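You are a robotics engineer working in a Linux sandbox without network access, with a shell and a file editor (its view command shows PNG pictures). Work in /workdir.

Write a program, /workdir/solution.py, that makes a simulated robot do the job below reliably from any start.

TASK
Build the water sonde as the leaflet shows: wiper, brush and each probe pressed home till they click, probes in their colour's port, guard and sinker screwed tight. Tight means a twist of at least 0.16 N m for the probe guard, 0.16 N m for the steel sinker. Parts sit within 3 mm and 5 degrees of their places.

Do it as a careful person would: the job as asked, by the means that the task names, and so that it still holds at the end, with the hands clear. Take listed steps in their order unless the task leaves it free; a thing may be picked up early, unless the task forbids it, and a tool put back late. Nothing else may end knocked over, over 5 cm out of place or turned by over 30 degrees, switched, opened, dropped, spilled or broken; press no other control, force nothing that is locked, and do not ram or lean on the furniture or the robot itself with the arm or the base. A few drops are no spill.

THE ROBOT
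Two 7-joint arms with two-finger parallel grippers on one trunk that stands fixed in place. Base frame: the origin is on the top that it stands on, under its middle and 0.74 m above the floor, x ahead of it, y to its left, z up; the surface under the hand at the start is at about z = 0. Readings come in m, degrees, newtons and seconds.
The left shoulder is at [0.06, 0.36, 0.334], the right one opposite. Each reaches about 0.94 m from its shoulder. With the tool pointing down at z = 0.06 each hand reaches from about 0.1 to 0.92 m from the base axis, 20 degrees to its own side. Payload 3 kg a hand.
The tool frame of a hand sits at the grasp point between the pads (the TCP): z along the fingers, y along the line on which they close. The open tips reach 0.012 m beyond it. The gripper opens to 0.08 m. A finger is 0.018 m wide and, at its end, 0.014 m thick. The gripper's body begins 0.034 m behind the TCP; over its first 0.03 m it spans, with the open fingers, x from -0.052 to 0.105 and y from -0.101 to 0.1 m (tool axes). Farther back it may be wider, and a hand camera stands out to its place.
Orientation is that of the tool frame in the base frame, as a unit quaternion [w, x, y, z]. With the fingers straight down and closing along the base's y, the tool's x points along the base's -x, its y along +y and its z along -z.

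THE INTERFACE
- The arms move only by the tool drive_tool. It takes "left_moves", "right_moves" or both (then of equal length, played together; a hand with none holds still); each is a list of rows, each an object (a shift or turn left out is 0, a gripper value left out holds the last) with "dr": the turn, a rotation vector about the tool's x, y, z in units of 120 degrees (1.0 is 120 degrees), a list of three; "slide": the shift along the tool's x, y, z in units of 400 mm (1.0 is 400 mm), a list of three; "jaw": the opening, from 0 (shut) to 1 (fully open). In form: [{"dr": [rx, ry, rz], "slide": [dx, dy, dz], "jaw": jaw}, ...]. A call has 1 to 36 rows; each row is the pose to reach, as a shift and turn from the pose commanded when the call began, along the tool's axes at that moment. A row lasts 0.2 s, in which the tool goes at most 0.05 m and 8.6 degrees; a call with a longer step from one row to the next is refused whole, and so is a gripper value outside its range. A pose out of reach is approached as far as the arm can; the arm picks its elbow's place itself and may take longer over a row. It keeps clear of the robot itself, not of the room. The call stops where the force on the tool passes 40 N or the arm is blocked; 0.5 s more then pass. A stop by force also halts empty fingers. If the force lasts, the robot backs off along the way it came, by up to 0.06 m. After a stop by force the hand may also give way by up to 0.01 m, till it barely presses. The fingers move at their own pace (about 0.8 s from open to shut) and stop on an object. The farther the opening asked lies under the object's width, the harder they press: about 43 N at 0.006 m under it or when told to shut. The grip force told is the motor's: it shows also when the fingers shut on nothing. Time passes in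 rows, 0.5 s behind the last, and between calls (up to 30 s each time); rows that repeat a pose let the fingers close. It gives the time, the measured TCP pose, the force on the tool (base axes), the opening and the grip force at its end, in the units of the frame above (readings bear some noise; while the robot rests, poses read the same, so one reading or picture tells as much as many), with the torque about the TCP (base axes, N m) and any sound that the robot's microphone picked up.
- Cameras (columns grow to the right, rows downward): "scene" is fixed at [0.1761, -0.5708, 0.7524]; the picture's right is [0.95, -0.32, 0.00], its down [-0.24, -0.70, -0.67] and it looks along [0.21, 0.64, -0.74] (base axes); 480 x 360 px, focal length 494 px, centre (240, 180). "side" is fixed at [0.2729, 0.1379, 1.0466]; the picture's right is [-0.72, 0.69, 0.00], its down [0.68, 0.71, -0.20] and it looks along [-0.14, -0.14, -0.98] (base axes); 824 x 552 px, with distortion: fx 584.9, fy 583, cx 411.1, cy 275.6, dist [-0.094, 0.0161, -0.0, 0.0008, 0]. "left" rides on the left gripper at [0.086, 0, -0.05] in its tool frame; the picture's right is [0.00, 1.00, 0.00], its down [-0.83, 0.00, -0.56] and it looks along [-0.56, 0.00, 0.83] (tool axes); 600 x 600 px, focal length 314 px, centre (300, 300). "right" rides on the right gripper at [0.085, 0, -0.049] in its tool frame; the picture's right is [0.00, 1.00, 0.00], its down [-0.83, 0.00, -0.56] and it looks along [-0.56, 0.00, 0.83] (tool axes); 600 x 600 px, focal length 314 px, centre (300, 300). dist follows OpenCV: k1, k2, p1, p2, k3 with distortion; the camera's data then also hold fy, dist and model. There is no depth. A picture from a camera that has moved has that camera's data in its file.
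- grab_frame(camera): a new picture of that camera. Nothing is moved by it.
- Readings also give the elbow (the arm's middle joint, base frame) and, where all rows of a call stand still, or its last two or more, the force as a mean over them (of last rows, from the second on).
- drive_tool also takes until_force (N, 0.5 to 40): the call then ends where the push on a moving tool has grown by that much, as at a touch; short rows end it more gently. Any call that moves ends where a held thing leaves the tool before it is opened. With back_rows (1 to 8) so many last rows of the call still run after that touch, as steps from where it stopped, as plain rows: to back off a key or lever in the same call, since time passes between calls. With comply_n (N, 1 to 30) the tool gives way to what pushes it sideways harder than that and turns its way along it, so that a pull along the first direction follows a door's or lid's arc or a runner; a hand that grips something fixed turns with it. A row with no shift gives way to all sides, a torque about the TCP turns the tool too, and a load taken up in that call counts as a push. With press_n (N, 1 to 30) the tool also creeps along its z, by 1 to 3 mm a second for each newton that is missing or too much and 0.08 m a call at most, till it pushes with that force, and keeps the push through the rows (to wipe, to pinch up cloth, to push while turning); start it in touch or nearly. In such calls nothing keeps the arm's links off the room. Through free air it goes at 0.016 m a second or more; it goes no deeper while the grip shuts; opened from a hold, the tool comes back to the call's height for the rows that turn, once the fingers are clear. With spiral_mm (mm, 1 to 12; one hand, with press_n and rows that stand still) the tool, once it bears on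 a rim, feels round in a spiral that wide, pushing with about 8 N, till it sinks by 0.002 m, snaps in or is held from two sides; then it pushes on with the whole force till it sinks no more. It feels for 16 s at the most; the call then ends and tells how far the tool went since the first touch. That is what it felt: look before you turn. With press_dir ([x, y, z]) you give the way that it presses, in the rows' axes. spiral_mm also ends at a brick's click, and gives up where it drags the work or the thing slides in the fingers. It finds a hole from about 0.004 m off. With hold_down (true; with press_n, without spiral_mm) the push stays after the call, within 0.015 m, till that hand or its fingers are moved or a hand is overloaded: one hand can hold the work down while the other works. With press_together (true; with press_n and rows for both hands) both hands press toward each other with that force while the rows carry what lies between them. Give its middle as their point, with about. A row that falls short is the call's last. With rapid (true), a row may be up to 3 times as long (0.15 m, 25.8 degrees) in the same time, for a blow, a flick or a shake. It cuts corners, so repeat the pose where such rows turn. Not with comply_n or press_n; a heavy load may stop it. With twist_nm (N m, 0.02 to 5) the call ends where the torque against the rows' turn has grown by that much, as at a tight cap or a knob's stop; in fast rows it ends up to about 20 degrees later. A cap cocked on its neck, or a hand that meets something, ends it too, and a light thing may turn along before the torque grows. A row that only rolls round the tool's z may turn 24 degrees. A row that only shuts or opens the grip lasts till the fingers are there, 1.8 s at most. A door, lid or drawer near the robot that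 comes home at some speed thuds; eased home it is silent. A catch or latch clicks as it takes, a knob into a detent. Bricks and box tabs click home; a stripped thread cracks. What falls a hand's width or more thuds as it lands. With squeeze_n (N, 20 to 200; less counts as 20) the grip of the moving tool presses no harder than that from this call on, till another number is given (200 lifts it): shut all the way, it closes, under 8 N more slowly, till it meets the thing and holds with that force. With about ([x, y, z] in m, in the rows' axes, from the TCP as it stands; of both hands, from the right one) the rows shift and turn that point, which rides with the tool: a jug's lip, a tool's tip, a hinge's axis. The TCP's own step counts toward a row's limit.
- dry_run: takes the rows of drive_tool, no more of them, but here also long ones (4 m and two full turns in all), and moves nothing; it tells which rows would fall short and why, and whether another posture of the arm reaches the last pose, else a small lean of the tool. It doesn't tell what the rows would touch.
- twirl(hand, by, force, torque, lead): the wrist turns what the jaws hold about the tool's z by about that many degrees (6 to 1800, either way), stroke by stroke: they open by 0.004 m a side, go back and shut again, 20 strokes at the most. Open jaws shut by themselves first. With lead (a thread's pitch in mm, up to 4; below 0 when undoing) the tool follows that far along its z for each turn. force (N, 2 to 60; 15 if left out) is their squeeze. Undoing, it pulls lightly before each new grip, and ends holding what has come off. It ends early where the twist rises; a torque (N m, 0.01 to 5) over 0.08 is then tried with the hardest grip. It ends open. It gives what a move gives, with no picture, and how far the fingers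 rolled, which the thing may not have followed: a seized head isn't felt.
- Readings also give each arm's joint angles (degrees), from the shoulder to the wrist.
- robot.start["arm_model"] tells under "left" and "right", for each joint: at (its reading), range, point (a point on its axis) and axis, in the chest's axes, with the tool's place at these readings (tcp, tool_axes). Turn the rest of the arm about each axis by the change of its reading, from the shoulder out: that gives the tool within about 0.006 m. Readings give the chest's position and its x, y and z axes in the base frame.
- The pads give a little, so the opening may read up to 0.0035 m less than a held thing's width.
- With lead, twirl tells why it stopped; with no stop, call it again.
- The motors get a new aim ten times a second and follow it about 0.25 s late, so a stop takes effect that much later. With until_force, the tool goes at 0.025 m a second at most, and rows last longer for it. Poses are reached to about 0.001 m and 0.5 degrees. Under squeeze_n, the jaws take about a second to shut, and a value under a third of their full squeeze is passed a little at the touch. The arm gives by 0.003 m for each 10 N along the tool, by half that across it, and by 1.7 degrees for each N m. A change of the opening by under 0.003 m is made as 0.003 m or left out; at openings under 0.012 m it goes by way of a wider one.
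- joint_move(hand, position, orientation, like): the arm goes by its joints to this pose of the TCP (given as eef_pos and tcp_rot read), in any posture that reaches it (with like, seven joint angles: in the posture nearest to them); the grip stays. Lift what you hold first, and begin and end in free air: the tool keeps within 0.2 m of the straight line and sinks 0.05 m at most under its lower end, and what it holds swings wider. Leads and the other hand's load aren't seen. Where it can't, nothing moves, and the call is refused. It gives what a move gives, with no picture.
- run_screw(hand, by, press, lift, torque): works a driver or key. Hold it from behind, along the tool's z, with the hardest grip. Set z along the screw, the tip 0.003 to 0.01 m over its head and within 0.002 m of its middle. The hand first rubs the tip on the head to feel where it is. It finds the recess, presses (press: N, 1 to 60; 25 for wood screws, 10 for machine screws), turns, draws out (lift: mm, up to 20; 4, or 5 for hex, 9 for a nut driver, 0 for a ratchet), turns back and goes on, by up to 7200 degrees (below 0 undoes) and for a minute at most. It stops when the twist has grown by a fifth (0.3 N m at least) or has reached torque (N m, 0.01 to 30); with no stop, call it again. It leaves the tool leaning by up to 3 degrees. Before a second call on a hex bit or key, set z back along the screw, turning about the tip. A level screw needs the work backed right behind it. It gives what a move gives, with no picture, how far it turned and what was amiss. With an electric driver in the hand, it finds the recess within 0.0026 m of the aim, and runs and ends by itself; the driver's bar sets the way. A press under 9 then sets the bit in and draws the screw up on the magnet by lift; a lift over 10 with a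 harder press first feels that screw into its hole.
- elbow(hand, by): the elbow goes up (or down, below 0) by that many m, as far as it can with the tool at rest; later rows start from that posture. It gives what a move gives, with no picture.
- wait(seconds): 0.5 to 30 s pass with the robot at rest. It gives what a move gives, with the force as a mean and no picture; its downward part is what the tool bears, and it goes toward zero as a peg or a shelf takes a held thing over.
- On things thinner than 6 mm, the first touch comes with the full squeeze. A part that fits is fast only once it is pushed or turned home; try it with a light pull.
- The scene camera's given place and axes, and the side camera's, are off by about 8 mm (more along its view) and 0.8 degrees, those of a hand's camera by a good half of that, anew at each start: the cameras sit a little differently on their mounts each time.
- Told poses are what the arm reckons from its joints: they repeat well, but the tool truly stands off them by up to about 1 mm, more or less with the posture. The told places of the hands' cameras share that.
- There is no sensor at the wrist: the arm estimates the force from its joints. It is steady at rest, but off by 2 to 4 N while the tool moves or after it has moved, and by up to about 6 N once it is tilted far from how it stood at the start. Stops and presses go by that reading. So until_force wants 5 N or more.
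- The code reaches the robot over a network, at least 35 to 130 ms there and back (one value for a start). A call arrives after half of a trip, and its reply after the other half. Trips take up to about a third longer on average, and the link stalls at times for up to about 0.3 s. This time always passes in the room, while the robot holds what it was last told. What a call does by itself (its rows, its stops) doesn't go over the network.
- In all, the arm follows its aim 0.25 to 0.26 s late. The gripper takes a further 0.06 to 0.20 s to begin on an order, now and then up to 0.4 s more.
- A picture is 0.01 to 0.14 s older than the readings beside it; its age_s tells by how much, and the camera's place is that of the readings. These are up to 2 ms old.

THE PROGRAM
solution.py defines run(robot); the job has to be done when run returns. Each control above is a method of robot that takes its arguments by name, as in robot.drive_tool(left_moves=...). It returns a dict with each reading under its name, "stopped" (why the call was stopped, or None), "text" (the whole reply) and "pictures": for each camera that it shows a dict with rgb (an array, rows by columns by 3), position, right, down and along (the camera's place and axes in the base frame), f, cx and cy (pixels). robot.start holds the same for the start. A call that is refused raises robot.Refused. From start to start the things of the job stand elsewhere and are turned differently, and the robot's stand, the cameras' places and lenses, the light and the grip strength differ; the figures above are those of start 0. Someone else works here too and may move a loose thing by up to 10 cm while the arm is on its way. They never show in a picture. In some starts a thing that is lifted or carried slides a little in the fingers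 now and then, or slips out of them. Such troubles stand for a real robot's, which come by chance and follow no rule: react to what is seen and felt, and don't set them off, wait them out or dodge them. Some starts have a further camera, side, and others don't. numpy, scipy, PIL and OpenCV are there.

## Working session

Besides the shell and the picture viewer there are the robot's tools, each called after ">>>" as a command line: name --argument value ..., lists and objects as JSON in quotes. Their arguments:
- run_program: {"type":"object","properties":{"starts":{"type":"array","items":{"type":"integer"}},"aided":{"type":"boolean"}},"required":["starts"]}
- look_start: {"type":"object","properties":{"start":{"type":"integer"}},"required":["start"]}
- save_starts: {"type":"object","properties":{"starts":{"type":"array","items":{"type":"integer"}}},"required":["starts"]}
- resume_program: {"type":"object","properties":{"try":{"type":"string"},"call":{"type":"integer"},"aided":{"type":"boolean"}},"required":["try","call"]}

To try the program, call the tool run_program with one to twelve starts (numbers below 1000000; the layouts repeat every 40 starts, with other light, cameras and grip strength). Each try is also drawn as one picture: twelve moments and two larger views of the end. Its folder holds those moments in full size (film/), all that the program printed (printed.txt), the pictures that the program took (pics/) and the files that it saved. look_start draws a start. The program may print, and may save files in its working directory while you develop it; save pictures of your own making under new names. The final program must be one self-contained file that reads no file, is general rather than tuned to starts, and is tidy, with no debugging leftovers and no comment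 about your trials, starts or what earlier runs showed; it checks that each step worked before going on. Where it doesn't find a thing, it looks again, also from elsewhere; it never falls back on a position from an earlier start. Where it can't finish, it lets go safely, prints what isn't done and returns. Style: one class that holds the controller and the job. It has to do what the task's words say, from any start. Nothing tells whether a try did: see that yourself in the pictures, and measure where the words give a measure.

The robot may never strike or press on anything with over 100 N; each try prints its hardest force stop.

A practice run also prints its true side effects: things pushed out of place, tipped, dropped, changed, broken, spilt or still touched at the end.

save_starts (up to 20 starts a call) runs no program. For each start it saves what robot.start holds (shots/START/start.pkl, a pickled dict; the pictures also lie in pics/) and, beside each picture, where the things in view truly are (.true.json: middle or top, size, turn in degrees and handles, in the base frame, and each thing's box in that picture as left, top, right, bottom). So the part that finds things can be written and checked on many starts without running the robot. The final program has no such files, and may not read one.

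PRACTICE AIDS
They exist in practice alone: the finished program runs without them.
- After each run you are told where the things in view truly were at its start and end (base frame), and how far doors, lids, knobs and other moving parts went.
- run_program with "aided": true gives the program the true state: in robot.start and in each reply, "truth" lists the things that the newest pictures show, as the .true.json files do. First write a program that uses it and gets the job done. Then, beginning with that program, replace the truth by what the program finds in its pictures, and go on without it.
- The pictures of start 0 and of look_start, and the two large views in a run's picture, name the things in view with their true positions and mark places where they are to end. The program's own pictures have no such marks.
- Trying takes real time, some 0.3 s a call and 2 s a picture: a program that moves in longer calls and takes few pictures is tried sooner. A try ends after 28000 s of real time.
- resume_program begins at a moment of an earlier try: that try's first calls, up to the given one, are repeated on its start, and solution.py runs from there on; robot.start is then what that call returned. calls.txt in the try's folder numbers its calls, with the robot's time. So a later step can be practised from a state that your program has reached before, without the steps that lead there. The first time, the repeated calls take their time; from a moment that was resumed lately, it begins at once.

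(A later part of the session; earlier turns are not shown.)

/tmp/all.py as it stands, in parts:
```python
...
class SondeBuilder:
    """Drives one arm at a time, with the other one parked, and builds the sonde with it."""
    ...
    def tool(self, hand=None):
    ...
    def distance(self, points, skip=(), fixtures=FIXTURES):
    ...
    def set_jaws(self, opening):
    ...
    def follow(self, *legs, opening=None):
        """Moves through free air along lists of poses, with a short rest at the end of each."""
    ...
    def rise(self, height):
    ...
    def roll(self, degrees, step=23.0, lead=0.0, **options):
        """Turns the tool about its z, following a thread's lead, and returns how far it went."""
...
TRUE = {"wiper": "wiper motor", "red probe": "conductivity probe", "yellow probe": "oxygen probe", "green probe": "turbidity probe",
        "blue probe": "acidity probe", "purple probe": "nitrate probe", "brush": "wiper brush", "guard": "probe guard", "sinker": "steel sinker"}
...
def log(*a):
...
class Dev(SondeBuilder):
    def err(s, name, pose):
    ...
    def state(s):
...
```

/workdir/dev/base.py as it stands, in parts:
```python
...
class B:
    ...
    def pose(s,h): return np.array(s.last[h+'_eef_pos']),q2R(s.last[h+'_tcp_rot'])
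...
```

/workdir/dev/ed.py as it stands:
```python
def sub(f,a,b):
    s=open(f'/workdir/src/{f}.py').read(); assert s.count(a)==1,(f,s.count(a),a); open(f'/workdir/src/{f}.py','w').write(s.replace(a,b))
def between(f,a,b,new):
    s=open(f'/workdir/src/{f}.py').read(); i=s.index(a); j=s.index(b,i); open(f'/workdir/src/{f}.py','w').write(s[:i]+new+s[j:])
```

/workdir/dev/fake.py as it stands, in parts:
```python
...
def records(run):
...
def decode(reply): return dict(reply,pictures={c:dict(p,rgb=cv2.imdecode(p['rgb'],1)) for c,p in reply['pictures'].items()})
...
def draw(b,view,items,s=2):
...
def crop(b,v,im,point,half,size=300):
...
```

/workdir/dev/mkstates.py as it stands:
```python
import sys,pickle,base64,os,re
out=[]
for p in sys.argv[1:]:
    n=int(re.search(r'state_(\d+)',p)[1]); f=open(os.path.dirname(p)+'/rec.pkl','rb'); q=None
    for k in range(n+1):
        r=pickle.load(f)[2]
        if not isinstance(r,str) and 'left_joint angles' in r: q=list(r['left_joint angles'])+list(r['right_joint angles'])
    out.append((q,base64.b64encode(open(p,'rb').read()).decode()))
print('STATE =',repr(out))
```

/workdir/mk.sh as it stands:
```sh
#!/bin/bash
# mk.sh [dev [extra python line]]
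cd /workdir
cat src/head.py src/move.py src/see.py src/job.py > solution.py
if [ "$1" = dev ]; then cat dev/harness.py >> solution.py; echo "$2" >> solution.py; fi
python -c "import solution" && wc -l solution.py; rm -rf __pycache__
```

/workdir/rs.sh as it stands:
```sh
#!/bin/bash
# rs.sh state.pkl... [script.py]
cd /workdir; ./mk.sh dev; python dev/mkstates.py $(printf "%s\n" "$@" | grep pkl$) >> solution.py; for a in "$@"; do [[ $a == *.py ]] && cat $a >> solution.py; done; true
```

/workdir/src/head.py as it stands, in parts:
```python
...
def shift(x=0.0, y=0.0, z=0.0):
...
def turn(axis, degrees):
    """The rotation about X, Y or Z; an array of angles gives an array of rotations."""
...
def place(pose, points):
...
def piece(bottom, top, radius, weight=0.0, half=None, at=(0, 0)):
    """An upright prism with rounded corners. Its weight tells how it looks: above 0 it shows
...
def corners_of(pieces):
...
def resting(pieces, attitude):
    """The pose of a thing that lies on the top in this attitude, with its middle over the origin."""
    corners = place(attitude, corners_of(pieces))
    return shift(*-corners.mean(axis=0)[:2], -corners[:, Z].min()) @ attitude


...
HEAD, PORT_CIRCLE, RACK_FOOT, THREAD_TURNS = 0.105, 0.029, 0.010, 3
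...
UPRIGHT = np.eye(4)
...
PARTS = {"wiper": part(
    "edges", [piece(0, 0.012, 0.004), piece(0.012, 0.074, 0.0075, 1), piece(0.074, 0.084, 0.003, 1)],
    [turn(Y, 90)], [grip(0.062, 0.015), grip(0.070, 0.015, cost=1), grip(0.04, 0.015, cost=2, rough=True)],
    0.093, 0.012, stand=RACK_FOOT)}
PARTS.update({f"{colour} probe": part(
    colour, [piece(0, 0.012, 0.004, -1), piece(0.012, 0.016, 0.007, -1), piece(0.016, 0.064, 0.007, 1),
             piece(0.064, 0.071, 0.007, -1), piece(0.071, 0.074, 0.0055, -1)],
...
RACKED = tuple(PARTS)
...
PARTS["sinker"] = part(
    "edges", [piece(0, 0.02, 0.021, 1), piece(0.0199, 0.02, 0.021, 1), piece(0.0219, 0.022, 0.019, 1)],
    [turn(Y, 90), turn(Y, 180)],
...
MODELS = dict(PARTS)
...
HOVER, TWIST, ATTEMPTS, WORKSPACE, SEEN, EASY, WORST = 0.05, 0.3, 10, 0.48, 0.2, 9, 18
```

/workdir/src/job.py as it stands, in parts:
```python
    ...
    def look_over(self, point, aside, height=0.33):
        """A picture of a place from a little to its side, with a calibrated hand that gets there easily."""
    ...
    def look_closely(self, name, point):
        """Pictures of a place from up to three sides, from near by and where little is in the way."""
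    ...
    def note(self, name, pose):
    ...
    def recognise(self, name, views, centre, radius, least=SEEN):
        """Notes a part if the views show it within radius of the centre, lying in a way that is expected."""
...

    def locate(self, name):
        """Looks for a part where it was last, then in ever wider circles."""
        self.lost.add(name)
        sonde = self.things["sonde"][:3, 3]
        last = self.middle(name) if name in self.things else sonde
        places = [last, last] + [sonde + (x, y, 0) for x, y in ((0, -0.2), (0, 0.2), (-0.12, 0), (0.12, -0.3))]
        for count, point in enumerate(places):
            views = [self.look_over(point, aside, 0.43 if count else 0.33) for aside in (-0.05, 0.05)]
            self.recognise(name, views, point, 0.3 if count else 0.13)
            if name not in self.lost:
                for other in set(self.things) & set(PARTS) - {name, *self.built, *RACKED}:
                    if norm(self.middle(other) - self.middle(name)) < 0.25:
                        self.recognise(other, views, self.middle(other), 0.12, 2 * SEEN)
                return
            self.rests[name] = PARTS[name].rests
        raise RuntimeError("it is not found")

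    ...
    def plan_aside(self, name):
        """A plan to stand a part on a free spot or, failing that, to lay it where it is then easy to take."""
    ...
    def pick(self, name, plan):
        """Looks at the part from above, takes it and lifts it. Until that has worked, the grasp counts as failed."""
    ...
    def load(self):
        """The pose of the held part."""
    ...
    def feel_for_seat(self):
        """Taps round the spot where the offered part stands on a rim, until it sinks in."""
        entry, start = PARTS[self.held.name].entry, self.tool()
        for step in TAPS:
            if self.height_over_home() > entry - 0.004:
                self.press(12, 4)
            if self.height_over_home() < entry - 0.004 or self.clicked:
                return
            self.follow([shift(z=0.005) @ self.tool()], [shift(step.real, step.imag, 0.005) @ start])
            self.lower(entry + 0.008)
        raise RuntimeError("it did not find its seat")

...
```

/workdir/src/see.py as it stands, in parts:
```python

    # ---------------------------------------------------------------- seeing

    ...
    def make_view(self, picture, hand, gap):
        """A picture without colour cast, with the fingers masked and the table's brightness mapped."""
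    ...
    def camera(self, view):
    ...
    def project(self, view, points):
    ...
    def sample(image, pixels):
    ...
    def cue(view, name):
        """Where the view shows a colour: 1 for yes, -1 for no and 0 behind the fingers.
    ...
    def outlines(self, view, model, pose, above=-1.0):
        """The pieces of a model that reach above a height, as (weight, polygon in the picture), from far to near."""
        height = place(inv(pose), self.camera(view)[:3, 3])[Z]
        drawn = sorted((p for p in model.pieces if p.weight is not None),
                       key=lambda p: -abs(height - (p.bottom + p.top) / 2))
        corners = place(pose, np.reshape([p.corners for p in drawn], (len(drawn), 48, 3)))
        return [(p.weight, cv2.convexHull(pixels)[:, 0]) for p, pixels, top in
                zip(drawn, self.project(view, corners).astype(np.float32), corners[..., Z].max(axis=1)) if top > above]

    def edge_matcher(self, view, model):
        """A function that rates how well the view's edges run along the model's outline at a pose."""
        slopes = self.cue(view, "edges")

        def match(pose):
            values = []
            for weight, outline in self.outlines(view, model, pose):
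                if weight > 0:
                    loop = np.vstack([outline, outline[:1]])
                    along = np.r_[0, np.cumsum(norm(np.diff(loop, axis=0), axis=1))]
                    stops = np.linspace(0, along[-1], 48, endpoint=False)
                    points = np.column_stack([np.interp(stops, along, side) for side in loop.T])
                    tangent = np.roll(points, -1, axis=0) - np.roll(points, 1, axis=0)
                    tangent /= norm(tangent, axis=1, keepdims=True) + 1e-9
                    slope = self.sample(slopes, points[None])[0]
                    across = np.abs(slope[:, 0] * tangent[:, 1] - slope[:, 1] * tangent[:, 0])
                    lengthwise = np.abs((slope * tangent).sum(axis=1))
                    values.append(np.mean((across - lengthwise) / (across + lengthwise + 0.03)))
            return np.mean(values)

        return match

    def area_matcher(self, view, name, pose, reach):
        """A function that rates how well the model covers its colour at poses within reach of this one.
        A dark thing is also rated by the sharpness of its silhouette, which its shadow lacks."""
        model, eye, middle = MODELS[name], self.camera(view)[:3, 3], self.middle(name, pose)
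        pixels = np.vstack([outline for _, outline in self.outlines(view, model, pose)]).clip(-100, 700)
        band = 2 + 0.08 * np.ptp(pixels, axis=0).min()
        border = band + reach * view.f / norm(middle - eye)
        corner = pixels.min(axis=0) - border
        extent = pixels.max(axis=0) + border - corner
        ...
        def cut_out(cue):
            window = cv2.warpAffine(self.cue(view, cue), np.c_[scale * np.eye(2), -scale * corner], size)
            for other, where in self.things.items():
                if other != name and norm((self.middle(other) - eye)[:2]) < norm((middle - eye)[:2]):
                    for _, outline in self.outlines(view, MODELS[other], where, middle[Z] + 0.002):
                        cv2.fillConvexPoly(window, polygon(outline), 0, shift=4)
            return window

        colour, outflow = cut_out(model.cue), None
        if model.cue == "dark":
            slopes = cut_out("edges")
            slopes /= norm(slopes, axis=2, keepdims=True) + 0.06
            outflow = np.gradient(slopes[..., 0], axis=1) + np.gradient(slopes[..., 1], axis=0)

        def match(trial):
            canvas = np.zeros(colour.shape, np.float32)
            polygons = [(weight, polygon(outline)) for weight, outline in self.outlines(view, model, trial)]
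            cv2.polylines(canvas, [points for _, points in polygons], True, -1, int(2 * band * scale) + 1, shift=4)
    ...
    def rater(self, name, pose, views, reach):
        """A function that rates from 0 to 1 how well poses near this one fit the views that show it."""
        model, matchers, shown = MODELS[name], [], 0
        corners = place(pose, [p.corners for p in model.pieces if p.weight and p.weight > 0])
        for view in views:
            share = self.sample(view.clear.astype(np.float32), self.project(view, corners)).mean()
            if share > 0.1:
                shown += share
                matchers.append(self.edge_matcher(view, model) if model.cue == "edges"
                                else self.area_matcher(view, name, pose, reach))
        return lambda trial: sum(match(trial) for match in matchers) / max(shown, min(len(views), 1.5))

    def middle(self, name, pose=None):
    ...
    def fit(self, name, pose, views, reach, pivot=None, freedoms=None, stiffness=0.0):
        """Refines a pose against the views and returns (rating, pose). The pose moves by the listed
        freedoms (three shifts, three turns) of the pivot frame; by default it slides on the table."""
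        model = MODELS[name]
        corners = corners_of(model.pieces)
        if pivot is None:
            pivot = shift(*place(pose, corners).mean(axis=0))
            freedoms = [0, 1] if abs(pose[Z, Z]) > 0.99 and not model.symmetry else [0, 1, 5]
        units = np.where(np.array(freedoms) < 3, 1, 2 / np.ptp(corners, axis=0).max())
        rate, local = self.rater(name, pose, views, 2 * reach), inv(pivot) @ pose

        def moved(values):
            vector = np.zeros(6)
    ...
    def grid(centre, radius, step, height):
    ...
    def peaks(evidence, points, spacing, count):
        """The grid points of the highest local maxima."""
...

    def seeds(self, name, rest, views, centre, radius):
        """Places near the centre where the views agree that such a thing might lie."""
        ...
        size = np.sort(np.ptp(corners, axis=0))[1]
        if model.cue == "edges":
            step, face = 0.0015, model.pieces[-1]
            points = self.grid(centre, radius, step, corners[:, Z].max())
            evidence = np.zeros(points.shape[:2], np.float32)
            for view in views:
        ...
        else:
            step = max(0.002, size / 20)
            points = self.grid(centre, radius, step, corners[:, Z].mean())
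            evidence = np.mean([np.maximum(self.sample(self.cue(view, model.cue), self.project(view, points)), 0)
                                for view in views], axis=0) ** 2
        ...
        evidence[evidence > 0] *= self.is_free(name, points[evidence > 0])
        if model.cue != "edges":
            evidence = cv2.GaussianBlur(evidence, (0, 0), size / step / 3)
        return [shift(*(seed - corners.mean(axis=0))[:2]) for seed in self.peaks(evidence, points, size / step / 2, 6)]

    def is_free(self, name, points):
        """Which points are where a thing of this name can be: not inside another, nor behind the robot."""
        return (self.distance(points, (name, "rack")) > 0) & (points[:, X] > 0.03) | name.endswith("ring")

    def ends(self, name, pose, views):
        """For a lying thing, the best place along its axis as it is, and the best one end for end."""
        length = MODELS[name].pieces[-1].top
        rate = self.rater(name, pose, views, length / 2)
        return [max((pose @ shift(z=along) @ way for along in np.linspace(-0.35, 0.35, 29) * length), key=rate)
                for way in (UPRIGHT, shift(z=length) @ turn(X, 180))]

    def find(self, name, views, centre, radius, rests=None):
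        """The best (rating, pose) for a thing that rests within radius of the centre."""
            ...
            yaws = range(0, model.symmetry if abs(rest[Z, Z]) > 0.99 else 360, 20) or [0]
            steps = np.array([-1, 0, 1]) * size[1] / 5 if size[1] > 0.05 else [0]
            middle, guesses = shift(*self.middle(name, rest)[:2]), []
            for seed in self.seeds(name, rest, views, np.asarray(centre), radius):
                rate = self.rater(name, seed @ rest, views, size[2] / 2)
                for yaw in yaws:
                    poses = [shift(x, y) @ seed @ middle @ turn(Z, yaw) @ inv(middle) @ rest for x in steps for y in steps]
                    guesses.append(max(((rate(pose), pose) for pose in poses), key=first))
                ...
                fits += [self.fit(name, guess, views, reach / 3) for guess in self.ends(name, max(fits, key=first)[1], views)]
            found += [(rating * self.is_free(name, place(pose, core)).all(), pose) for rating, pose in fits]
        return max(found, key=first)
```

```bash
cd /workdir/dev && sed -i 's/entry - 0.004/entry - 0.003/' ../src/job.py && sed -i 's/^TAPS = .*/TAPS = [0.002 * ring * np.exp(1j * np.pi * k \/ 3 \/ max(ring, 1)) for ring in (1, 0, 2) for k in range(6 * ring or 1)]/' ../src/head.py && cat > drop.py <<'EOF'


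def SCRIPT(b):
    """Practice data: lets each part fall on its way and takes pictures of it."""
    rng = np.random.default_rng(int(b.reply["time"] * 10)); out = []
    for name in DROPS:
        try:
            log("=====", name, "after call", b.robot.n)
            if name in b.lost or name not in RACKED: b.locate(name)
            plan = b.plan(name) or b.plan_aside(name)
            b.pick(name, plan)
            a, c = b.tool()[:3, 3], b.things["sonde"][:3, 3]; k = rng.uniform(0, 0.9)
            b.rise(0.26 if name != "guard" else 0.3)
            p = a + k * (c - a) + rng.normal(0, 0.02, 3); T = b.tool().copy(); T[:2, 3] = p[:2]
            T = T @ turn(Y, rng.uniform(-25, 25)); b.follow([T])
            room = b.distance(np.array([[*b.middle(name, b.load())[:2], 0.06]]))[0]
            if room > 0.07: b.follow([shift(z=-rng.uniform(0, 0.1)) @ T])
            last = b.middle(name, b.load()); b.held = None; b.set_jaws(0.08); b.reply = b.robot.wait(seconds=3); b.lost.add(name)
            far = [b.look_over(last, aside) for aside in (-0.05, 0.05)]
            t = b.robot.truth[TRUE[name]]; near = b.look_closely(name, np.array(t["centre"])); t = b.robot.truth[TRUE[name]]
            print(name, t["centre"], t["yaw"], t["tilt"], [v.n for v in far + near])
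            out.append(dict(name=name, last=last, truth=t, far=[v.n for v in far], near=[v.n for v in near], state=pickle.dumps(b.state())))
            pickle.dump(out, open("drops.pkl", "wb"))
            if name == "guard": b.things[name] = shift(*t["centre"][:2])
        except b.troubles as e:
            print(name, e); b.held = None; b.set_jaws(0.08); b.rise(0.3)
DROPS = ["sinker", "brush"] + list(RACKED)[::-1] + ["guard"]
EOF
cd .. && ./rs.sh runs/025_start43/state_*.pkl runs/025_start53/state_5*.pkl runs/025_start41/state_49.pkl runs/025_start50/state_52.pkl dev/drop.py; ls runs/025_start43/state_* runs/025_start53/state_*
```

```text
1347 solution.py
runs/025_start43/state_109.pkl
runs/025_start43/state_126.pkl
runs/025_start43/state_143.pkl
runs/025_start43/state_161.pkl
runs/025_start43/state_184.pkl
runs/025_start43/state_268.pkl
runs/025_start43/state_50.pkl
runs/025_start43/state_69.pkl
runs/025_start43/state_89.pkl
runs/025_start53/state_113.pkl
runs/025_start53/state_130.pkl
runs/025_start53/state_147.pkl
runs/025_start53/state_164.pkl
runs/025_start53/state_187.pkl
runs/025_start53/state_286.pkl
runs/025_start53/state_51.pkl
runs/025_start53/state_75.pkl
runs/025_start53/state_93.pkl
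```

>>> resume_program --try "025_start43" --call 50 --aided true

```text
start 43: the program ran to its end; ended at 471 s after 265 calls; force stops 0; side effects: sn guard on the floor; picture: runs/031_start43/film.png
truly, at the start (base frame, m): wiper motor middle [0.285, 0.105, 0.052], turned -56.0 degrees; acidity probe middle [0.298, 0.174, 0.047], turned -56.0 degrees; conductivity probe middle [0.229, 0.187, 0.047], turned -56.0 degrees; oxygen probe middle [0.327, 0.133, 0.047], turned -56.0 degrees; turbidity probe middle [0.257, 0.146, 0.047], turned -56.0 degrees; nitrate probe middle [0.27, 0.216, 0.047], turned -56.0 degrees; wiper brush middle [0.411, -0.022, 0.008], turned 171.0 degrees; probe guard middle [0.31, -0.117, 0.043], turned 71.0 degrees; steel sinker middle [0.418, -0.256, 0.011], turned -75.0 degrees; leaflet middle [0.605, -0.03, 0.133], turned -88.0 degrees; bleed knob middle [0.39, 0.46, 0.01], turned -90.0 degrees; extraction cartridge middle [0.295, 0.441, 0.047], turned -90.0 degrees; extraction cartridge middle [0.295, 0.487, 0.047], turned -90.0 degrees; vacuum gauge middle [0.4, 0.55, 0.017], turned -90.0 degrees
truly, at the end (base frame, m): wiper motor middle [0.199, 0.076, 0.008], turned -59.0 degrees; acidity probe middle [0.403, 0.032, 0.007], turned -112.0 degrees; conductivity probe middle [0.327, 0.092, 0.01], turned -48.0 degrees; oxygen probe middle [0.396, 0.113, 0.007], turned 125.0 degrees; turbidity probe middle [0.478, 0.28, 0.007], turned 38.0 degrees; nitrate probe middle [0.249, 0.096, 0.009], turned -135.0 degrees; wiper brush middle [0.467, 0.095, 0.008], turned -83.0 degrees; probe guard middle [0.595, -1.034, -0.697], turned 89.0 degrees; steel sinker middle [0.395, -0.256, 0.021], turned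 -104.0 degrees; probe block middle [0.278, 0.16, 0.011], turned -56.0 degrees; leaflet middle [0.604, 0.74, 0.133], turned -90.0 degrees; leaflet middle [0.605, -0.03, 0.133], turned -88.0 degrees
sinker [0.394, -0.257, 0.021] -104.0 90 [22, 25, 29, 33, 36]
brush [0.467, 0.095, 0.008] -83.0 90 [58, 61, 64, 68, 71]
purple probe [0.248, 0.094, 0.009] -131.0 94 [87, 90, 93, 96, 99]
blue probe [0.403, 0.032, 0.007] -112.0 90 [114, 119, 124, 128, 131]
green probe [0.306, 0.136, 0.029] 43.0 90 [145, 148, 151, 154, 158]
yellow probe [0.394, 0.115, 0.007] -55.0 90 [172, 175, 178, 182, 185]
red probe [0.327, 0.092, 0.01] -48.0 82 [199, 202, 205, 209, 212]
wiper [0.199, 0.076, 0.008] -59.0 90 [227, 230, 233, 237, 240]
guard [0.595, -1.034, -0.697] 89.0 90 [262, 265]
time 471.1
```

```bash
cd /workdir/dev && cat >> fake.py <<'EOF'
def drops(run):
    """The practice drops of a try, each with its builder and views."""
    path=glob.glob(f'/workdir/runs/{run}*/drops.pkl')[0]; D=pickle.load(open(path,'rb')); rec=records(run); out=[]
    for d in D:
        b=Dev.__new__(Dev); b.__dict__.update(pickle.loads(d['state']),robot=Record(truth={TRUE[d['name']]:d['truth']},n=0)); d=Record(**d); d.b=b; d.run=run
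        def view(n):
            h=rec[n][1]['camera']; v=b.make_view(decode(rec[n][2])['pictures'][h],h,0.08); v.n=n; return v
        d.far=[view(n) for n in d.far]; d.near=[view(n) for n in d.near]; d.c=np.array(d.truth['centre'])
        if d.c[2]>0: out.append(d)
    return out
EOF
cat > t5.py <<'EOF'
from fake import *
rows=[]
for d in drops(sys.argv[1]):
    rows.append(np.hstack([crop(d.b,v,draw(d.b,v,[],1),d.c,0.05,170) for v in (d.near+d.far)[:4]]))
cv2.imwrite('/tmp/a.png',np.hstack([np.vstack(rows[:4]),np.vstack(rows[4:8])]))
EOF
python t5.py 031
```

```text
(no output)
```

View /tmp/a.png

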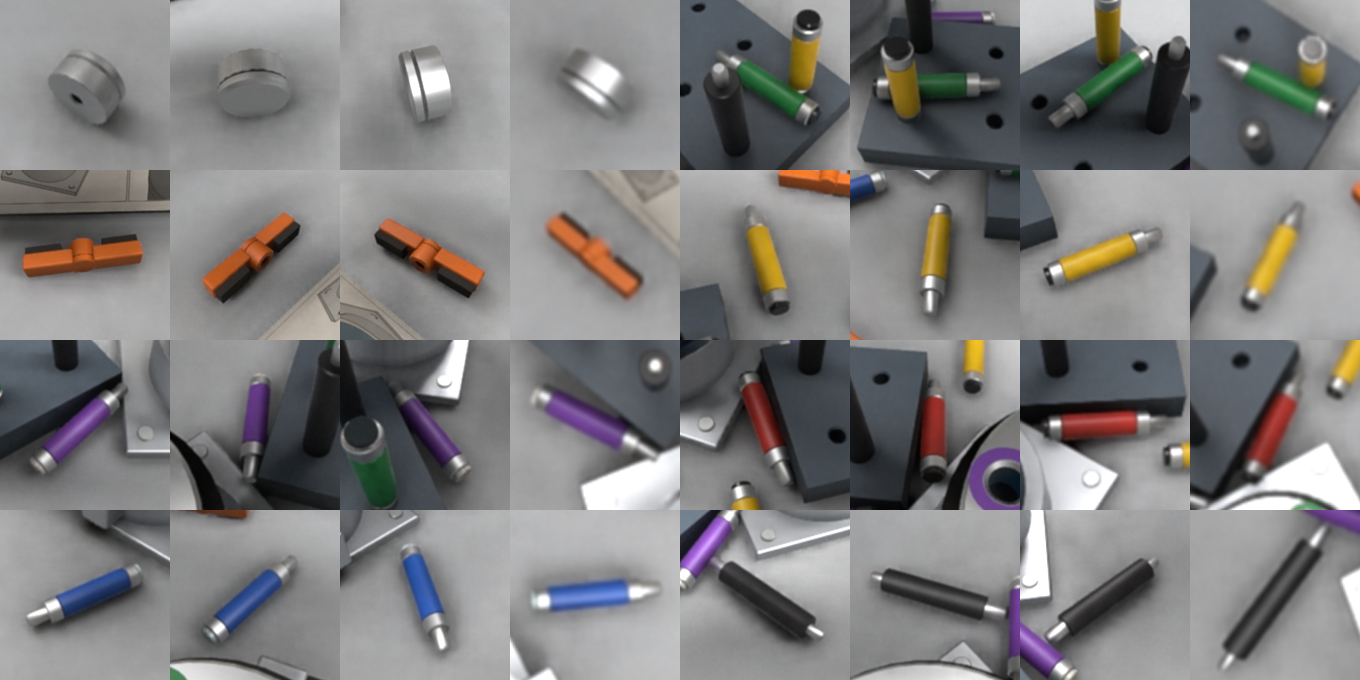

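```bash
cd /workdir/dev && cat > /tmp/e.py <<'EOF'
from ed import *
between('see','    def edge_matcher(self, view, model):','    def area_matcher(','''    def edge_fit(self, view, outline):
        """How well the view's edges run along an outline, from -1 to 1."""
        loop = np.vstack([outline, outline[:1]])
        along = np.r_[0, np.cumsum(norm(np.diff(loop, axis=0), axis=1))]
        stops = np.linspace(0, along[-1], 48, endpoint=False)
        points = np.column_stack([np.interp(stops, along, side) for side in loop.T])
        tangent = np.roll(points, -1, axis=0) - np.roll(points, 1, axis=0)
        tangent /= norm(tangent, axis=1, keepdims=True) + 1e-9
        slope = self.sample(self.cue(view, "edges"), points[None])[0]
        across = np.abs(slope[:, 0] * tangent[:, 1] - slope[:, 1] * tangent[:, 0])
        lengthwise = np.abs((slope * tangent).sum(axis=1))
        return np.mean((across - lengthwise) / (across + lengthwise + 0.03))

    def edge_matcher(self, view, model):
        """A function that rates how well the view's edges run along the model's outline at a pose."""
        return lambda pose: np.mean([self.edge_fit(view, outline)
                                     for weight, outline in self.outlines(view, model, pose) if weight > 0])

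    @staticmethod
    def cue_of(name, pose):
        """What a thing is known by. The wiper stands in the dark rack, but may lie on the light top."""
        return "dark" if name == "wiper" and pose[Z, Z] < 0.9 else MODELS[name].cue

''')
sub('see','''        colour, outflow = cut_out(model.cue), None
        if model.cue == "dark":''','''        colour, outflow = cut_out(self.cue_of(name, pose)), None
        if self.cue_of(name, pose) == "dark":''')
sub('see','''self.edge_matcher(view, model) if model.cue == "edges"''','''self.edge_matcher(view, model) if self.cue_of(name, pose) == "edges"''')
sub('see','''        model = MODELS[name]
        corners = place(rest, np.vstack(''','''        model, cue = MODELS[name], self.cue_of(name, rest)
        corners = place(rest, np.vstack(''')
sub('see','''        if model.cue == "edges":
            step, face''','''        if cue == "edges":
            step, face''')
sub('see','self.sample(self.cue(view, model.cue), self.project(view, points))','self.sample(self.cue(view, cue), self.project(view, points))')
sub('see','''        if model.cue != "edges":''','''        if cue != "edges":''')
EOF
PYTHONPATH=. python /tmp/e.py; cat > t5.py <<'EOF'
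from fake import *
rows=[]
for d in drops(sys.argv[1]):
    b,n=d.b,d.name; m=PARTS[n]; t0=time.time()
    rests=m.rests+([shift(z=0.022)@m.rests[1]] if n in RACKED else [])
    b.find(n,d.far,d.last,0.13,rests)
    F=[SondeBuilder.find(b,n,d.near,d.c+[0.005,0.004,0],0.03,[r]) for r in rests]
    F=[f for f in F if f[1] is not None]
    G=[SondeBuilder.fit(b,n,p,d.near,0.008,p@shift(z=m.pieces[-1].top/2),[0,1,2,3,4]) for r,p in F]
    print('   ',[round(f[0],2) for f in F],[round(f[0],2) for f in G],b.err(n,max(G,key=first)[1]),round(time.time()-t0))
    p=max(G,key=first)[1]
    rows.append(np.hstack([crop(d.b,v,draw(d.b,v,[(n,p)],3),d.c,0.05,230) for v in (d.near+d.far)[:3]]))
cv2.imwrite('/tmp/a.png',np.hstack([np.vstack(rows[:4]),np.vstack(rows[4:8])]))
EOF
python t5.py 031
```

```text
find sinker [22, 25] r0.36 err[-0.9 0.3 -0.2] yaw 166.8 true -104.0 tilt 90
    [np.float64(0.13), np.float64(0.32), np.float64(0.14)] [np.float64(0.19), np.float64(0.32), np.float64(0.15)] err[-0.4 1.3 0.1] yaw 166.1 true -104.0 tilt 90 4
find brush [58, 61] r0.83 err[-5.6 0.3 -1.1] yaw 8.2 true -83.0 tilt 90
    [np.float64(0.66), np.float64(0.83), np.float64(0.36)] [np.float64(0.71), np.float64(0.84), np.float64(0.53)] err[0.8 0.8 -0.5] yaw -173.0 true -83.0 tilt 90 4
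find purple probe [87, 90] r0.81 err[-5.1 6.0 -2.1] yaw -43.7 true -131.0 tilt 94
    [np.float64(0.16), np.float64(0.79), np.float64(0.26)] [np.float64(0.21), np.float64(0.8), np.float64(0.82)] err[-6.5 7.0 -0.5] yaw -43.6 true -131.0 tilt 94 4
find blue probe [114, 119] r0.81 err[-6.1 2.2 -0.1] yaw -22.5 true -112.0 tilt 90
    [np.float64(0.19), np.float64(0.84), np.float64(0.25)] [np.float64(0.21), np.float64(0.85), np.float64(0.84)] err[-1.9 1.2 -0.8] yaw 158.2 true -112.0 tilt 90 4
find green probe [145, 148] r0.77 err[5.4 -5.0 -0.1] yaw 132.9 true 43.0 tilt 90
    [np.float64(0.3), np.float64(0.7)] [np.float64(0.53), np.float64(0.72)] err[0.8 0.2 -0.9] yaw -44.3 true 43.0 tilt 90 4
find yellow probe [172, 175] r0.81 err[-6.1 -5.0 -0.1] yaw 34.8 true -55.0 tilt 90
    [np.float64(0.19), np.float64(0.85), np.float64(0.22)] [np.float64(0.21), np.float64(0.85), np.float64(0.85)] err[-6.4 -3.7 -0.7] yaw 35.4 true -55.0 tilt 90 5
find red probe [199, 202] r0.62 err[-0.9 -4.2 18.9] yaw -143.8 true -48.0 tilt 82
    [np.float64(0.2), np.float64(0.37)] [np.float64(0.69), np.float64(0.84)] err[-6.5 -4.6 0.7] yaw 41.8 true -48.0 tilt 82 5
find wiper [227, 230] r0.29 err[98.3 -3.4 21.4] yaw -179.5 true -59.0 tilt 90
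    [np.float64(0.12), np.float64(0.53), np.float64(0.33)] [np.float64(0.12), np.float64(0.56), np.float64(0.33)] err[-0.7 1.6 -2.2] yaw -149.6 true -59.0 tilt 90 7
```

View /tmp/a.png

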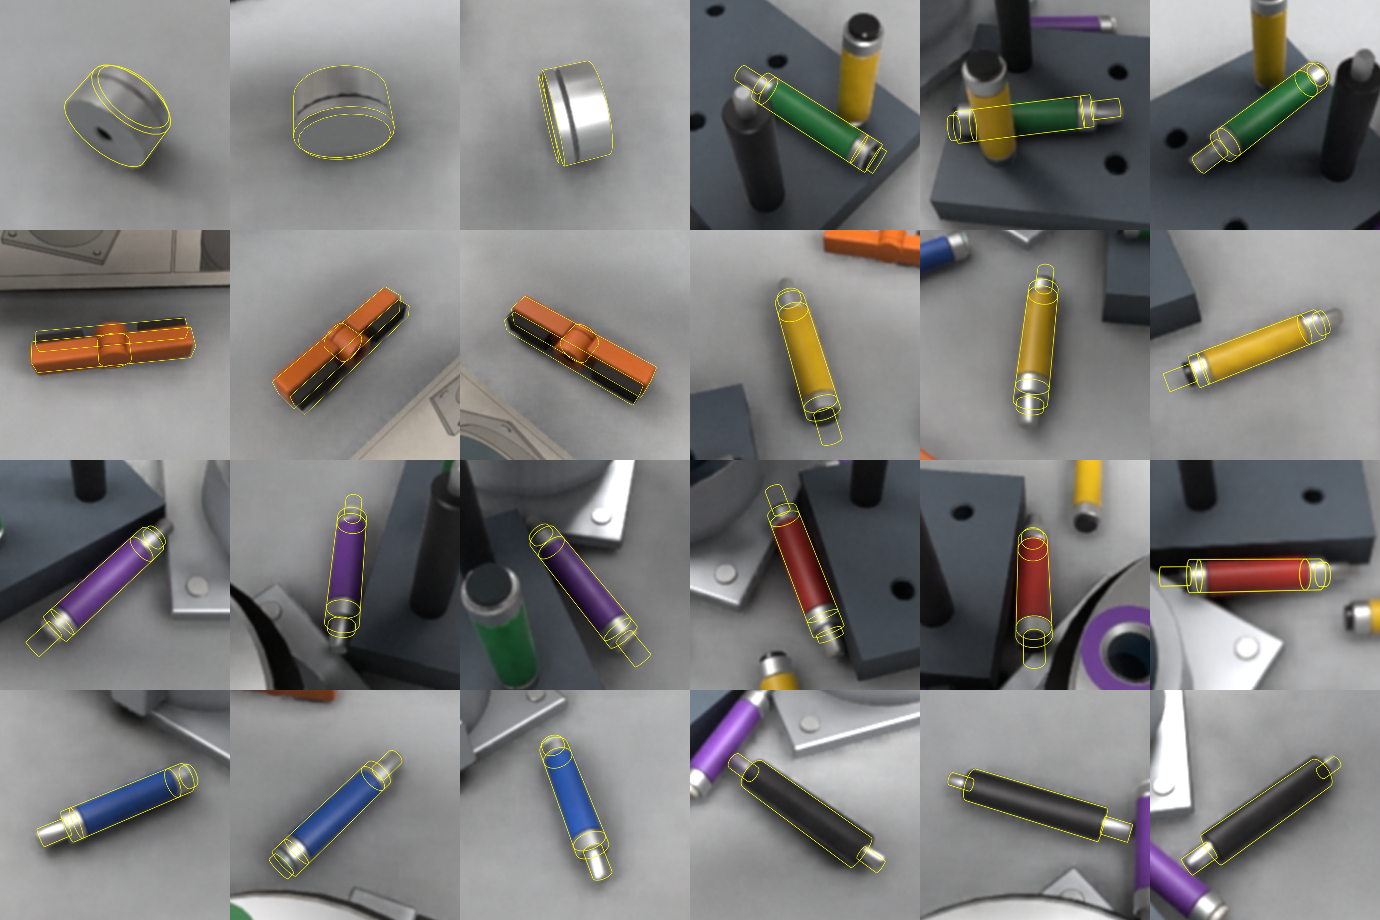

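```bash
cd /workdir/dev && cat > /tmp/e.py <<'EOF'
from ed import *
sub('head','piece(0.012, 0.016, 0.007, -1), piece(0.016, 0.064, 0.007, 1)','piece(0.012, 0.020, 0.007, -1), piece(0.020, 0.064, 0.007, 1)')
sub('head','piece(0.074, 0.084, 0.003, 1)]','piece(0.074, 0.084, 0.003, 0.01)]')
sub('see','''            points = self.grid(centre, radius, step, corners[:, Z].max())
''','''            height = corners[:, Z].max()
            points = self.grid(centre, radius, step, height)
''')
sub('see','''            step = max(0.002, size / 20)
            points = self.grid(centre, radius, step, corners[:, Z].mean())
''','''            step, height = max(0.002, size / 20), corners[:, Z].mean()
            points = self.grid(centre, radius, step, height)
            if height < 0.02:
                points[..., Z] += self.ground(points.reshape(-1, 3)).reshape(points.shape[:2])
''')
sub('see','''        return [shift(*(seed - corners.mean(axis=0))[:2]) for seed in self.peaks(evidence, points, size / step / 2, 6)]

''','''        origin = [*corners.mean(axis=0)[:2], height]
        return [shift(*seed - origin) for seed in self.peaks(evidence, points, size / step / 2, 6)]

    def ground(self, points):
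        """The height of the top, the rack or the sonde under each point."""
        return np.max([level * (self.distance(points * (1, 1, 0) + (0, 0, level - 0.001), PARTS, ()) <= 0)
                       for level in (0.022, 0.035, HEAD)], axis=0)

''')
sub('see','''        return (self.distance(points, (name, "rack")) > 0) & (points[:, X] > 0.03) | name.endswith("ring")
''','''        return (self.distance(points, (name, "rack")) > 0) & (points[:, X] > 0.03) | name.endswith("ring")

    def plausible(self, name, pose):
        """From 1 for a pose in the open down to 0 for one that is sunk into the top or other things."""
        corners = place(pose, corners_of(MODELS[name].pieces))
        core = 0.8 * corners + 0.2 * corners.mean(axis=0)
        return np.mean(self.is_free(name, core) & (core[:, Z] > -0.001)) ** 4
''')
sub('see','''        corners = corners_of(model.pieces)
        core = 0.8 * corners + 0.2 * corners.mean(axis=0)
        size = np.sort(np.ptp(corners, axis=0))
''','''        size = np.sort(np.ptp(corners_of(model.pieces), axis=0))
''')
sub('see','''rating * self.is_free(name, place(pose, core)).all(), pose)''','''rating * self.plausible(name, pose), pose)''')
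open('/workdir/src/see.py','a').write('''
    def marks(self, name, pose, views):
        """How well the views show what tells one end of a part from the other: its small pieces, or the sinker's hole."""
        if name == "sinker":
            hole = place(pose, self.grid((0, 0), 0.004, 0.002, 0))
            return 0.3 * sum(self.sample(self.cue(view, "dark"), self.project(view, hole)).max() for view in views
                             if place(inv(pose), self.camera(view)[:3, 3])[Z] < -0.05) / len(views)
        return np.mean([self.edge_fit(view, outline) for view in views
                        for weight, outline in self.outlines(view, PARTS[name], pose) if weight < 0.1])

    def find_fallen(self, name, views, centre):
        """The best (rating, pose) for a part near the centre that may lie or lean in any way."""
        model = PARTS[name]
        half, flipped = shift(z=model.pieces[-1].top / 2), shift(z=model.pieces[-1].top) @ turn(X, 180)

        def refit(pose, reach):
            rating, pose = self.fit(name, pose, views, reach, pose @ half, list(range(6 if model.symmetry else 5)))
            return rating * self.plausible(name, pose), pose

        rested = [fit for rest in model.rests for fit in [self.find(name, views, centre, 0.04, [rest])] if fit[0] > 0]
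        if not rested:
            return 0.0, None
        best = max((refit(pose, 0.01) for _, pose in rested), key=first)[1]
        leaning = [refit(pose, 0.003) for pose in self.ends(name, best, views)]
        fits = [(rating + 0.04, pose) for rating, pose in rested] + leaning
        scores = [rating + self.marks(name, pose, views) for rating, pose in fits]
        if DEBUG: print('   ', [f"{r:.2f}/{s:.2f}/{p[Z,Z]:.1f}" for (r,p),s in zip(fits,scores)])
        return fits[np.argmax(scores)]
''')
sub('see',''', flipped = shift(z=model.pieces[-1].top / 2), shift(z=model.pieces[-1].top) @ turn(X, 180)''',''' = shift(z=model.pieces[-1].top / 2)''')
EOF
PYTHONPATH=. python /tmp/e.py; cat > t7.py <<'EOF'
from fake import *
import fake; fake.DEBUG=True
rows=[]
for run in sys.argv[1].split(','):
  for d in drops(run):
    b,n=d.b,d.name; m=PARTS[n]; t0=time.time()
    if len(sys.argv)>2 and sys.argv[2] not in n: continue
    print(n,'moved',round(norm((d.c-d.last)[:2]),3))
    b.find(n,d.far,d.last,0.13,m.rests)
    find=b.find; b.find=lambda *a: SondeBuilder.find(b,*a); b.fit=lambda *a: SondeBuilder.fit(b,*a)
    r,p=b.find_fallen(n,d.near,d.c+[0.005,0.004,0])
    print('   ',round(r,2),b.err(n,p),round(time.time()-t0))
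    rows.append(np.hstack([crop(d.b,v,draw(d.b,v,[(n,p)],3),d.c,0.09 if n=='guard' else 0.05,160) for v in (d.near+d.far)[:3]]))
rows+=[rows[0]*0]*(-len(rows)%3); k=len(rows)//3
cv2.imwrite('/tmp/a.png',np.hstack([np.vstack(rows[i*k:i*k+k]) for i in range(3)]))
EOF
python t7.py 031
```

```text
sinker moved 0.018
find sinker [22, 25] r0.36 err[-0.9 0.3 -0.2] yaw 166.8 true -104.0 tilt 90
    ['0.17/0.17/1.0', '0.35/0.45/0.0', '0.18/0.28/-1.0', '0.34/0.44/-0.0', '0.21/0.11/0.0']
    0.35 err[-0.1 1.3 -0.2] yaw 164.2 true -104.0 tilt 90 4
brush moved 0.139
find brush [58, 61] r0.83 err[-5.6 0.3 -1.1] yaw 8.2 true -83.0 tilt 90
    ['0.71/0.86/1.0', '0.87/1.23/0.0', '0.40/0.56/-1.0', '0.86/1.28/-0.1', '0.31/0.45/0.1']
    0.86 err[0.7 1.2 -0.5] yaw -172.2 true -83.0 tilt 90 4
purple probe moved 0.073
find purple probe [87, 90] r0.87 err[0.8 0.2 -2.1] yaw 136.0 true -131.0 tilt 94
    ['0.21/0.28/1.0', '0.89/0.93/0.0', '0.88/0.95/0.1', '0.87/1.00/-0.1']
    0.87 err[-0.3 1.1 0.1] yaw 135.5 true -131.0 tilt 94 3
blue probe moved 0.116
find blue probe [114, 119] r0.87 err[-8.4 3.2 -0.1] yaw -22.1 true -112.0 tilt 90
    ['0.24/0.24/1.0', '0.95/1.10/0.0', '0.92/1.08/-0.0', '0.91/0.98/-0.0']
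    0.95 err[0.0 0.3 -0.1] yaw 157.9 true -112.0 tilt 90 3
green probe moved 0.042
find green probe [145, 148] r0.83 err[0.6 0.3 -0.1] yaw -46.8 true 43.0 tilt 90
    ['0.38/0.40/1.0', '0.80/1.03/0.0', '0.77/0.96/-0.1', '0.76/0.80/0.0']
    0.8 err[-0.2 0.9 -0.1] yaw -47.1 true 43.0 tilt 90 3
yellow probe moved 0.124
find yellow probe [172, 175] r0.87 err[-8.0 -6.2 -0.1] yaw 35.0 true -55.0 tilt 90
    ['0.24/0.21/1.0', '0.96/1.20/0.0', '0.92/1.16/-0.0', '0.92/0.95/0.0']
    0.96 err[-0.0 0.7 -0.1] yaw -144.6 true -55.0 tilt 90 3
red probe moved 0.049
find red probe [199, 202] r0.82 err[2.0 1.1 -3.1] yaw -141.6 true -48.0 tilt 82
    ['0.22/0.19/1.0', '0.89/0.98/0.0', '0.90/1.14/0.1', '0.90/0.98/-0.2']
    0.9 err[0.1 1.0 -1.0] yaw -139.6 true -48.0 tilt 82 3
wiper moved 0.085
find wiper [227, 230] r0.64 err[0.4 -0.4 -0.6] yaw -148.7 true -59.0 tilt 90
    ['0.11/0.12/1.0', '0.17/0.18/-0.0', '0.11/0.12/-0.0', '0.10/0.12/0.0']
    0.17 err[-19.3 -6.8 -0.6] yaw 178.7 true -59.0 tilt 90 4
```

```bash
cd /workdir/dev && cat > t5.py <<'EOF'
from fake import *
d=drops('031')[-1]; b,n=d.b,d.name; m=PARTS[n]; print(d.c)
S=b.seeds(n,m.rests[1],d.near,d.c+[0.005,0.004,0],0.04); print([s[:3,3].round(3) for s in S])
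cv2.imwrite('/tmp/a.png',np.hstack([crop(b,v,np.uint8((b.cue(v,'dark')+1)*127)[::-1,::-1].copy(),d.c,0.08,250) for v in d.near+d.far]))
EOF
python t5.py
```

```text
[0.199 0.076 0.008]
[array([0.166, 0.074, 0.   ])]
```

View /tmp/a.png

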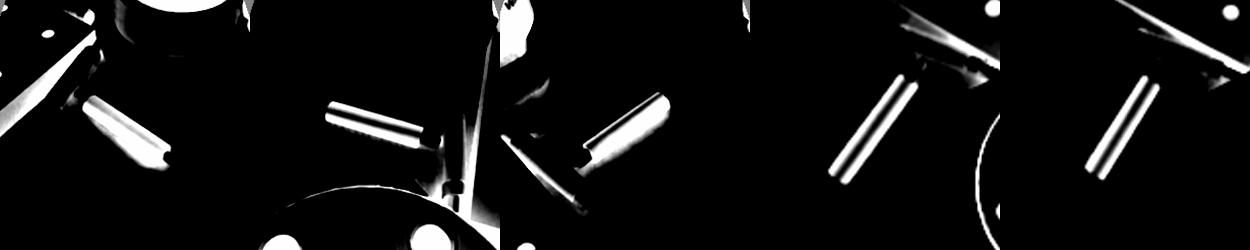

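```bash
cd /workdir/dev && cat > /tmp/e.py <<'EOF'
from ed import *
sub('head','''    corners = place(attitude, corners_of(pieces))
    return shift(*-corners.mean(axis=0)[:2], -corners[:, Z].min()) @ attitude''','''    middle, corners = place(attitude, (0, 0, pieces[-1].top / 2)), place(attitude, corners_of(pieces))
    return shift(*-middle[:2], -corners[:, Z].min()) @ attitude''')
sub('see','''        origin = [*corners.mean(axis=0)[:2], height]
        return [shift(*seed - origin) for seed in self.peaks(evidence, points, size / step / 2, 6)]''','''        return [shift(*seed - (0, 0, height)) for seed in self.peaks(evidence, points, size / step / 2, 6)]''')
sub('see','''            middle, guesses = shift(*self.middle(name, rest)[:2]), []
''','''            guesses = []
''')
sub('see','''[shift(x, y) @ seed @ middle @ turn(Z, yaw) @ inv(middle) @ rest for''','''[shift(x, y) @ seed @ turn(Z, yaw) @ rest for''')
between('job','    def locate(self, name):','    # ------','''    def examine(self, name):
        """Looks from near by at a part that may have fallen, and takes it as lost if that does not bear it out."""
        centre = self.middle(name)
        self.things.pop(name)
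        views = self.look_closely(name, centre)
        rating, pose = self.find_fallen(name, views, centre) if views else (0, None)
        self.note(name, pose) if rating > SURE[self.cue_of(name, UPRIGHT if pose is None else pose)] else self.lost.add(name)

    def locate(self, name):
        """Looks for a part where it was last, then in ever wider circles."""
        self.lost.add(name)
        sonde = self.things["sonde"][:3, 3]
        last = self.middle(name) if name in self.things else sonde
        places = [last, last] + [sonde + (x, y, 0) for x, y in ((0, -0.2), (0, 0.2), (-0.12, 0), (0.12, -0.3))]
        for count, point in enumerate(places):
            views = [self.look_over(point, aside, 0.43 if count else 0.33) for aside in (-0.05, 0.05)]
            self.recognise(name, views, point, 0.3 if count else 0.13)
            if name not in self.lost and len(self.rests[name]) > 1:
                self.examine(name)
            if name not in self.lost:
                for other in set(self.things) & set(PARTS) - {name, *self.built, *RACKED}:
                    if norm(self.middle(other) - self.middle(name)) < 0.25:
                        self.recognise(other, views, self.middle(other), 0.12, 2 * SEEN)
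                return
            self.rests[name] = PARTS[name].rests
        raise RuntimeError("it is not found")

''')
EOF
PYTHONPATH=. python /tmp/e.py; python t7.py 031 wiper;  python t7.py 031 sinker
```

```text
wiper moved 0.085
find wiper [227, 230] r0.63 err[0.2 -0.4 -0.6] yaw -149.1 true -59.0 tilt 90
    ['0.11/0.12/1.0', '0.60/0.67/0.0', '0.58/0.68/0.0', '0.58/0.72/-0.0']
    0.58 err[-1.1 1.2 -2.0] yaw -149.6 true -59.0 tilt 90 4
sinker moved 0.018
find sinker [22, 25] r0.36 err[-0.9 0.3 -0.2] yaw 166.6 true -104.0 tilt 90
    ['0.17/0.17/1.0', '0.30/0.20/0.0', '0.18/0.28/-1.0', '0.30/0.30/0.1', '0.10/0.06/-0.1']
    0.3 err[-12.0 4.3 -1.1] yaw -13.8 true -104.0 tilt 90 4
```

```bash
cd /workdir/dev && cat > /tmp/e.py <<'EOF'
from ed import *
sub('head','''    "edges", [piece(0, 0.02, 0.021, 1), piece(0.0199, 0.02, 0.021, 1), piece(0.0219, 0.022, 0.019, 1)],''','''    "edges", [piece(0, 0.02, 0.021, 1), piece(0, 0, 0.021, 1), piece(0.02, 0.02, 0.021, 1), piece(0.022, 0.022, 0.019, 1)],''')
sub('see','''        """The pieces of a model that reach above a height, as (weight, polygon in the picture), from far to near."""''','''        """The pieces of a model that reach above a height, as (weight, polygon in the picture), from far to near.
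        A flat piece is a face, which shows from its own end only."""''')
sub('see','''        drawn = sorted((p for p in model.pieces if p.weight is not None),
                       key=lambda p: -abs(height - (p.bottom + p.top) / 2))
''','''        drawn = [p for p in model.pieces if p.weight is not None and (p.top > p.bottom or (height > p.top) == (p.top > 0))]
        drawn.sort(key=lambda p: -abs(height - (p.bottom + p.top) / 2))
''')
between('see','    def seeds(self','    def ground(','''    def roundness(self, view, points, radius):
        """How well the view shows a circle round each point of a level grid; the radius is in grid steps."""
        level = self.sample(np.log(view.grey + 0.1 * view.light), self.project(view, points))
        slope, total = np.nan_to_num(np.dstack(np.gradient(level)[::-1])), 0
        for angle in np.radians(np.arange(0, 360, 20)):
            ray = np.array([np.cos(angle), np.sin(angle)], np.float32)
            across, lengthwise = np.abs(slope @ ray), np.abs(slope @ (ray[::-1] * np.float32([-1, 1])))
            total += cv2.warpAffine((across - lengthwise) / (across + lengthwise + 0.03),
                                    np.c_[np.eye(2), -ray * radius], level.shape)
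        return total

    def seeds(self, name, rest, views, centre, radius):
        """Places near the centre where the views agree that such a thing might lie."""
        cue, pieces = self.cue_of(name, rest), [p for p in MODELS[name].pieces if p.weight and p.weight > 0]
        corners = place(rest, corners_of(pieces))
        size, circular = np.sort(np.ptp(corners, axis=0))[1], cue == "edges" and abs(rest[Z, Z]) > 0.9
        step, height = (0.0015, corners[:, Z].max()) if circular else (max(0.002, size / 20), corners[:, Z].mean())
        points = self.grid(centre, radius, step, height)
        if corners[:, Z].max() < 0.02:
            points[..., Z] += self.ground(points.reshape(-1, 3)).reshape(points.shape[:2])
        if circular:
            evidence = sum(self.roundness(view, points, pieces[-1 if rest[Z, Z] > 0 else 0].radius / step) for view in views)
        else:
            maps = [np.tanh(20 * norm(self.cue(view, cue), axis=2)) if cue == "edges" else self.cue(view, cue) for view in views]
            evidence = np.mean([np.maximum(self.sample(image, self.project(view, points)), 0)
                                for view, image in zip(views, maps)], axis=0) ** 2
        evidence[norm(points[..., :2] - centre[:2], axis=2) > radius] = 0
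        evidence[evidence > 0] *= self.is_free(name, points[evidence > 0])
        if not circular:
            evidence = cv2.GaussianBlur(evidence, (0, 0), size / step / 3)
        return [shift(*seed - (0, 0, height)) for seed in self.peaks(evidence, points, size / step / 2, 6)]

''')
sub('see','''            steps = np.array([-1, 0, 1]) * size[1] / 5 if size[1] > 0.05 else [0]
''','''            count = 3 if size[1] > 0.05 else 7 if self.cue_of(name, rest) == "edges" and len(yaws) > 1 else 1
            steps = (np.arange(count) - count // 2) * size[1] / (2 * count - 1)
''')
EOF
PYTHONPATH=. python /tmp/e.py; python t7.py 031 sinker
```

```text
sinker moved 0.018
find sinker [22, 25] r0.36 err[0.8 -0.0 -0.2] yaw -14.1 true -104.0 tilt 90
    ['0.17/0.17/1.0', '0.41/0.51/0.0', '0.17/-0.03/-1.0', '0.39/0.49/-0.0', '0.36/0.26/0.0']
    0.41 err[-0.3 1.4 -0.2] yaw 166.2 true -104.0 tilt 90 6
```

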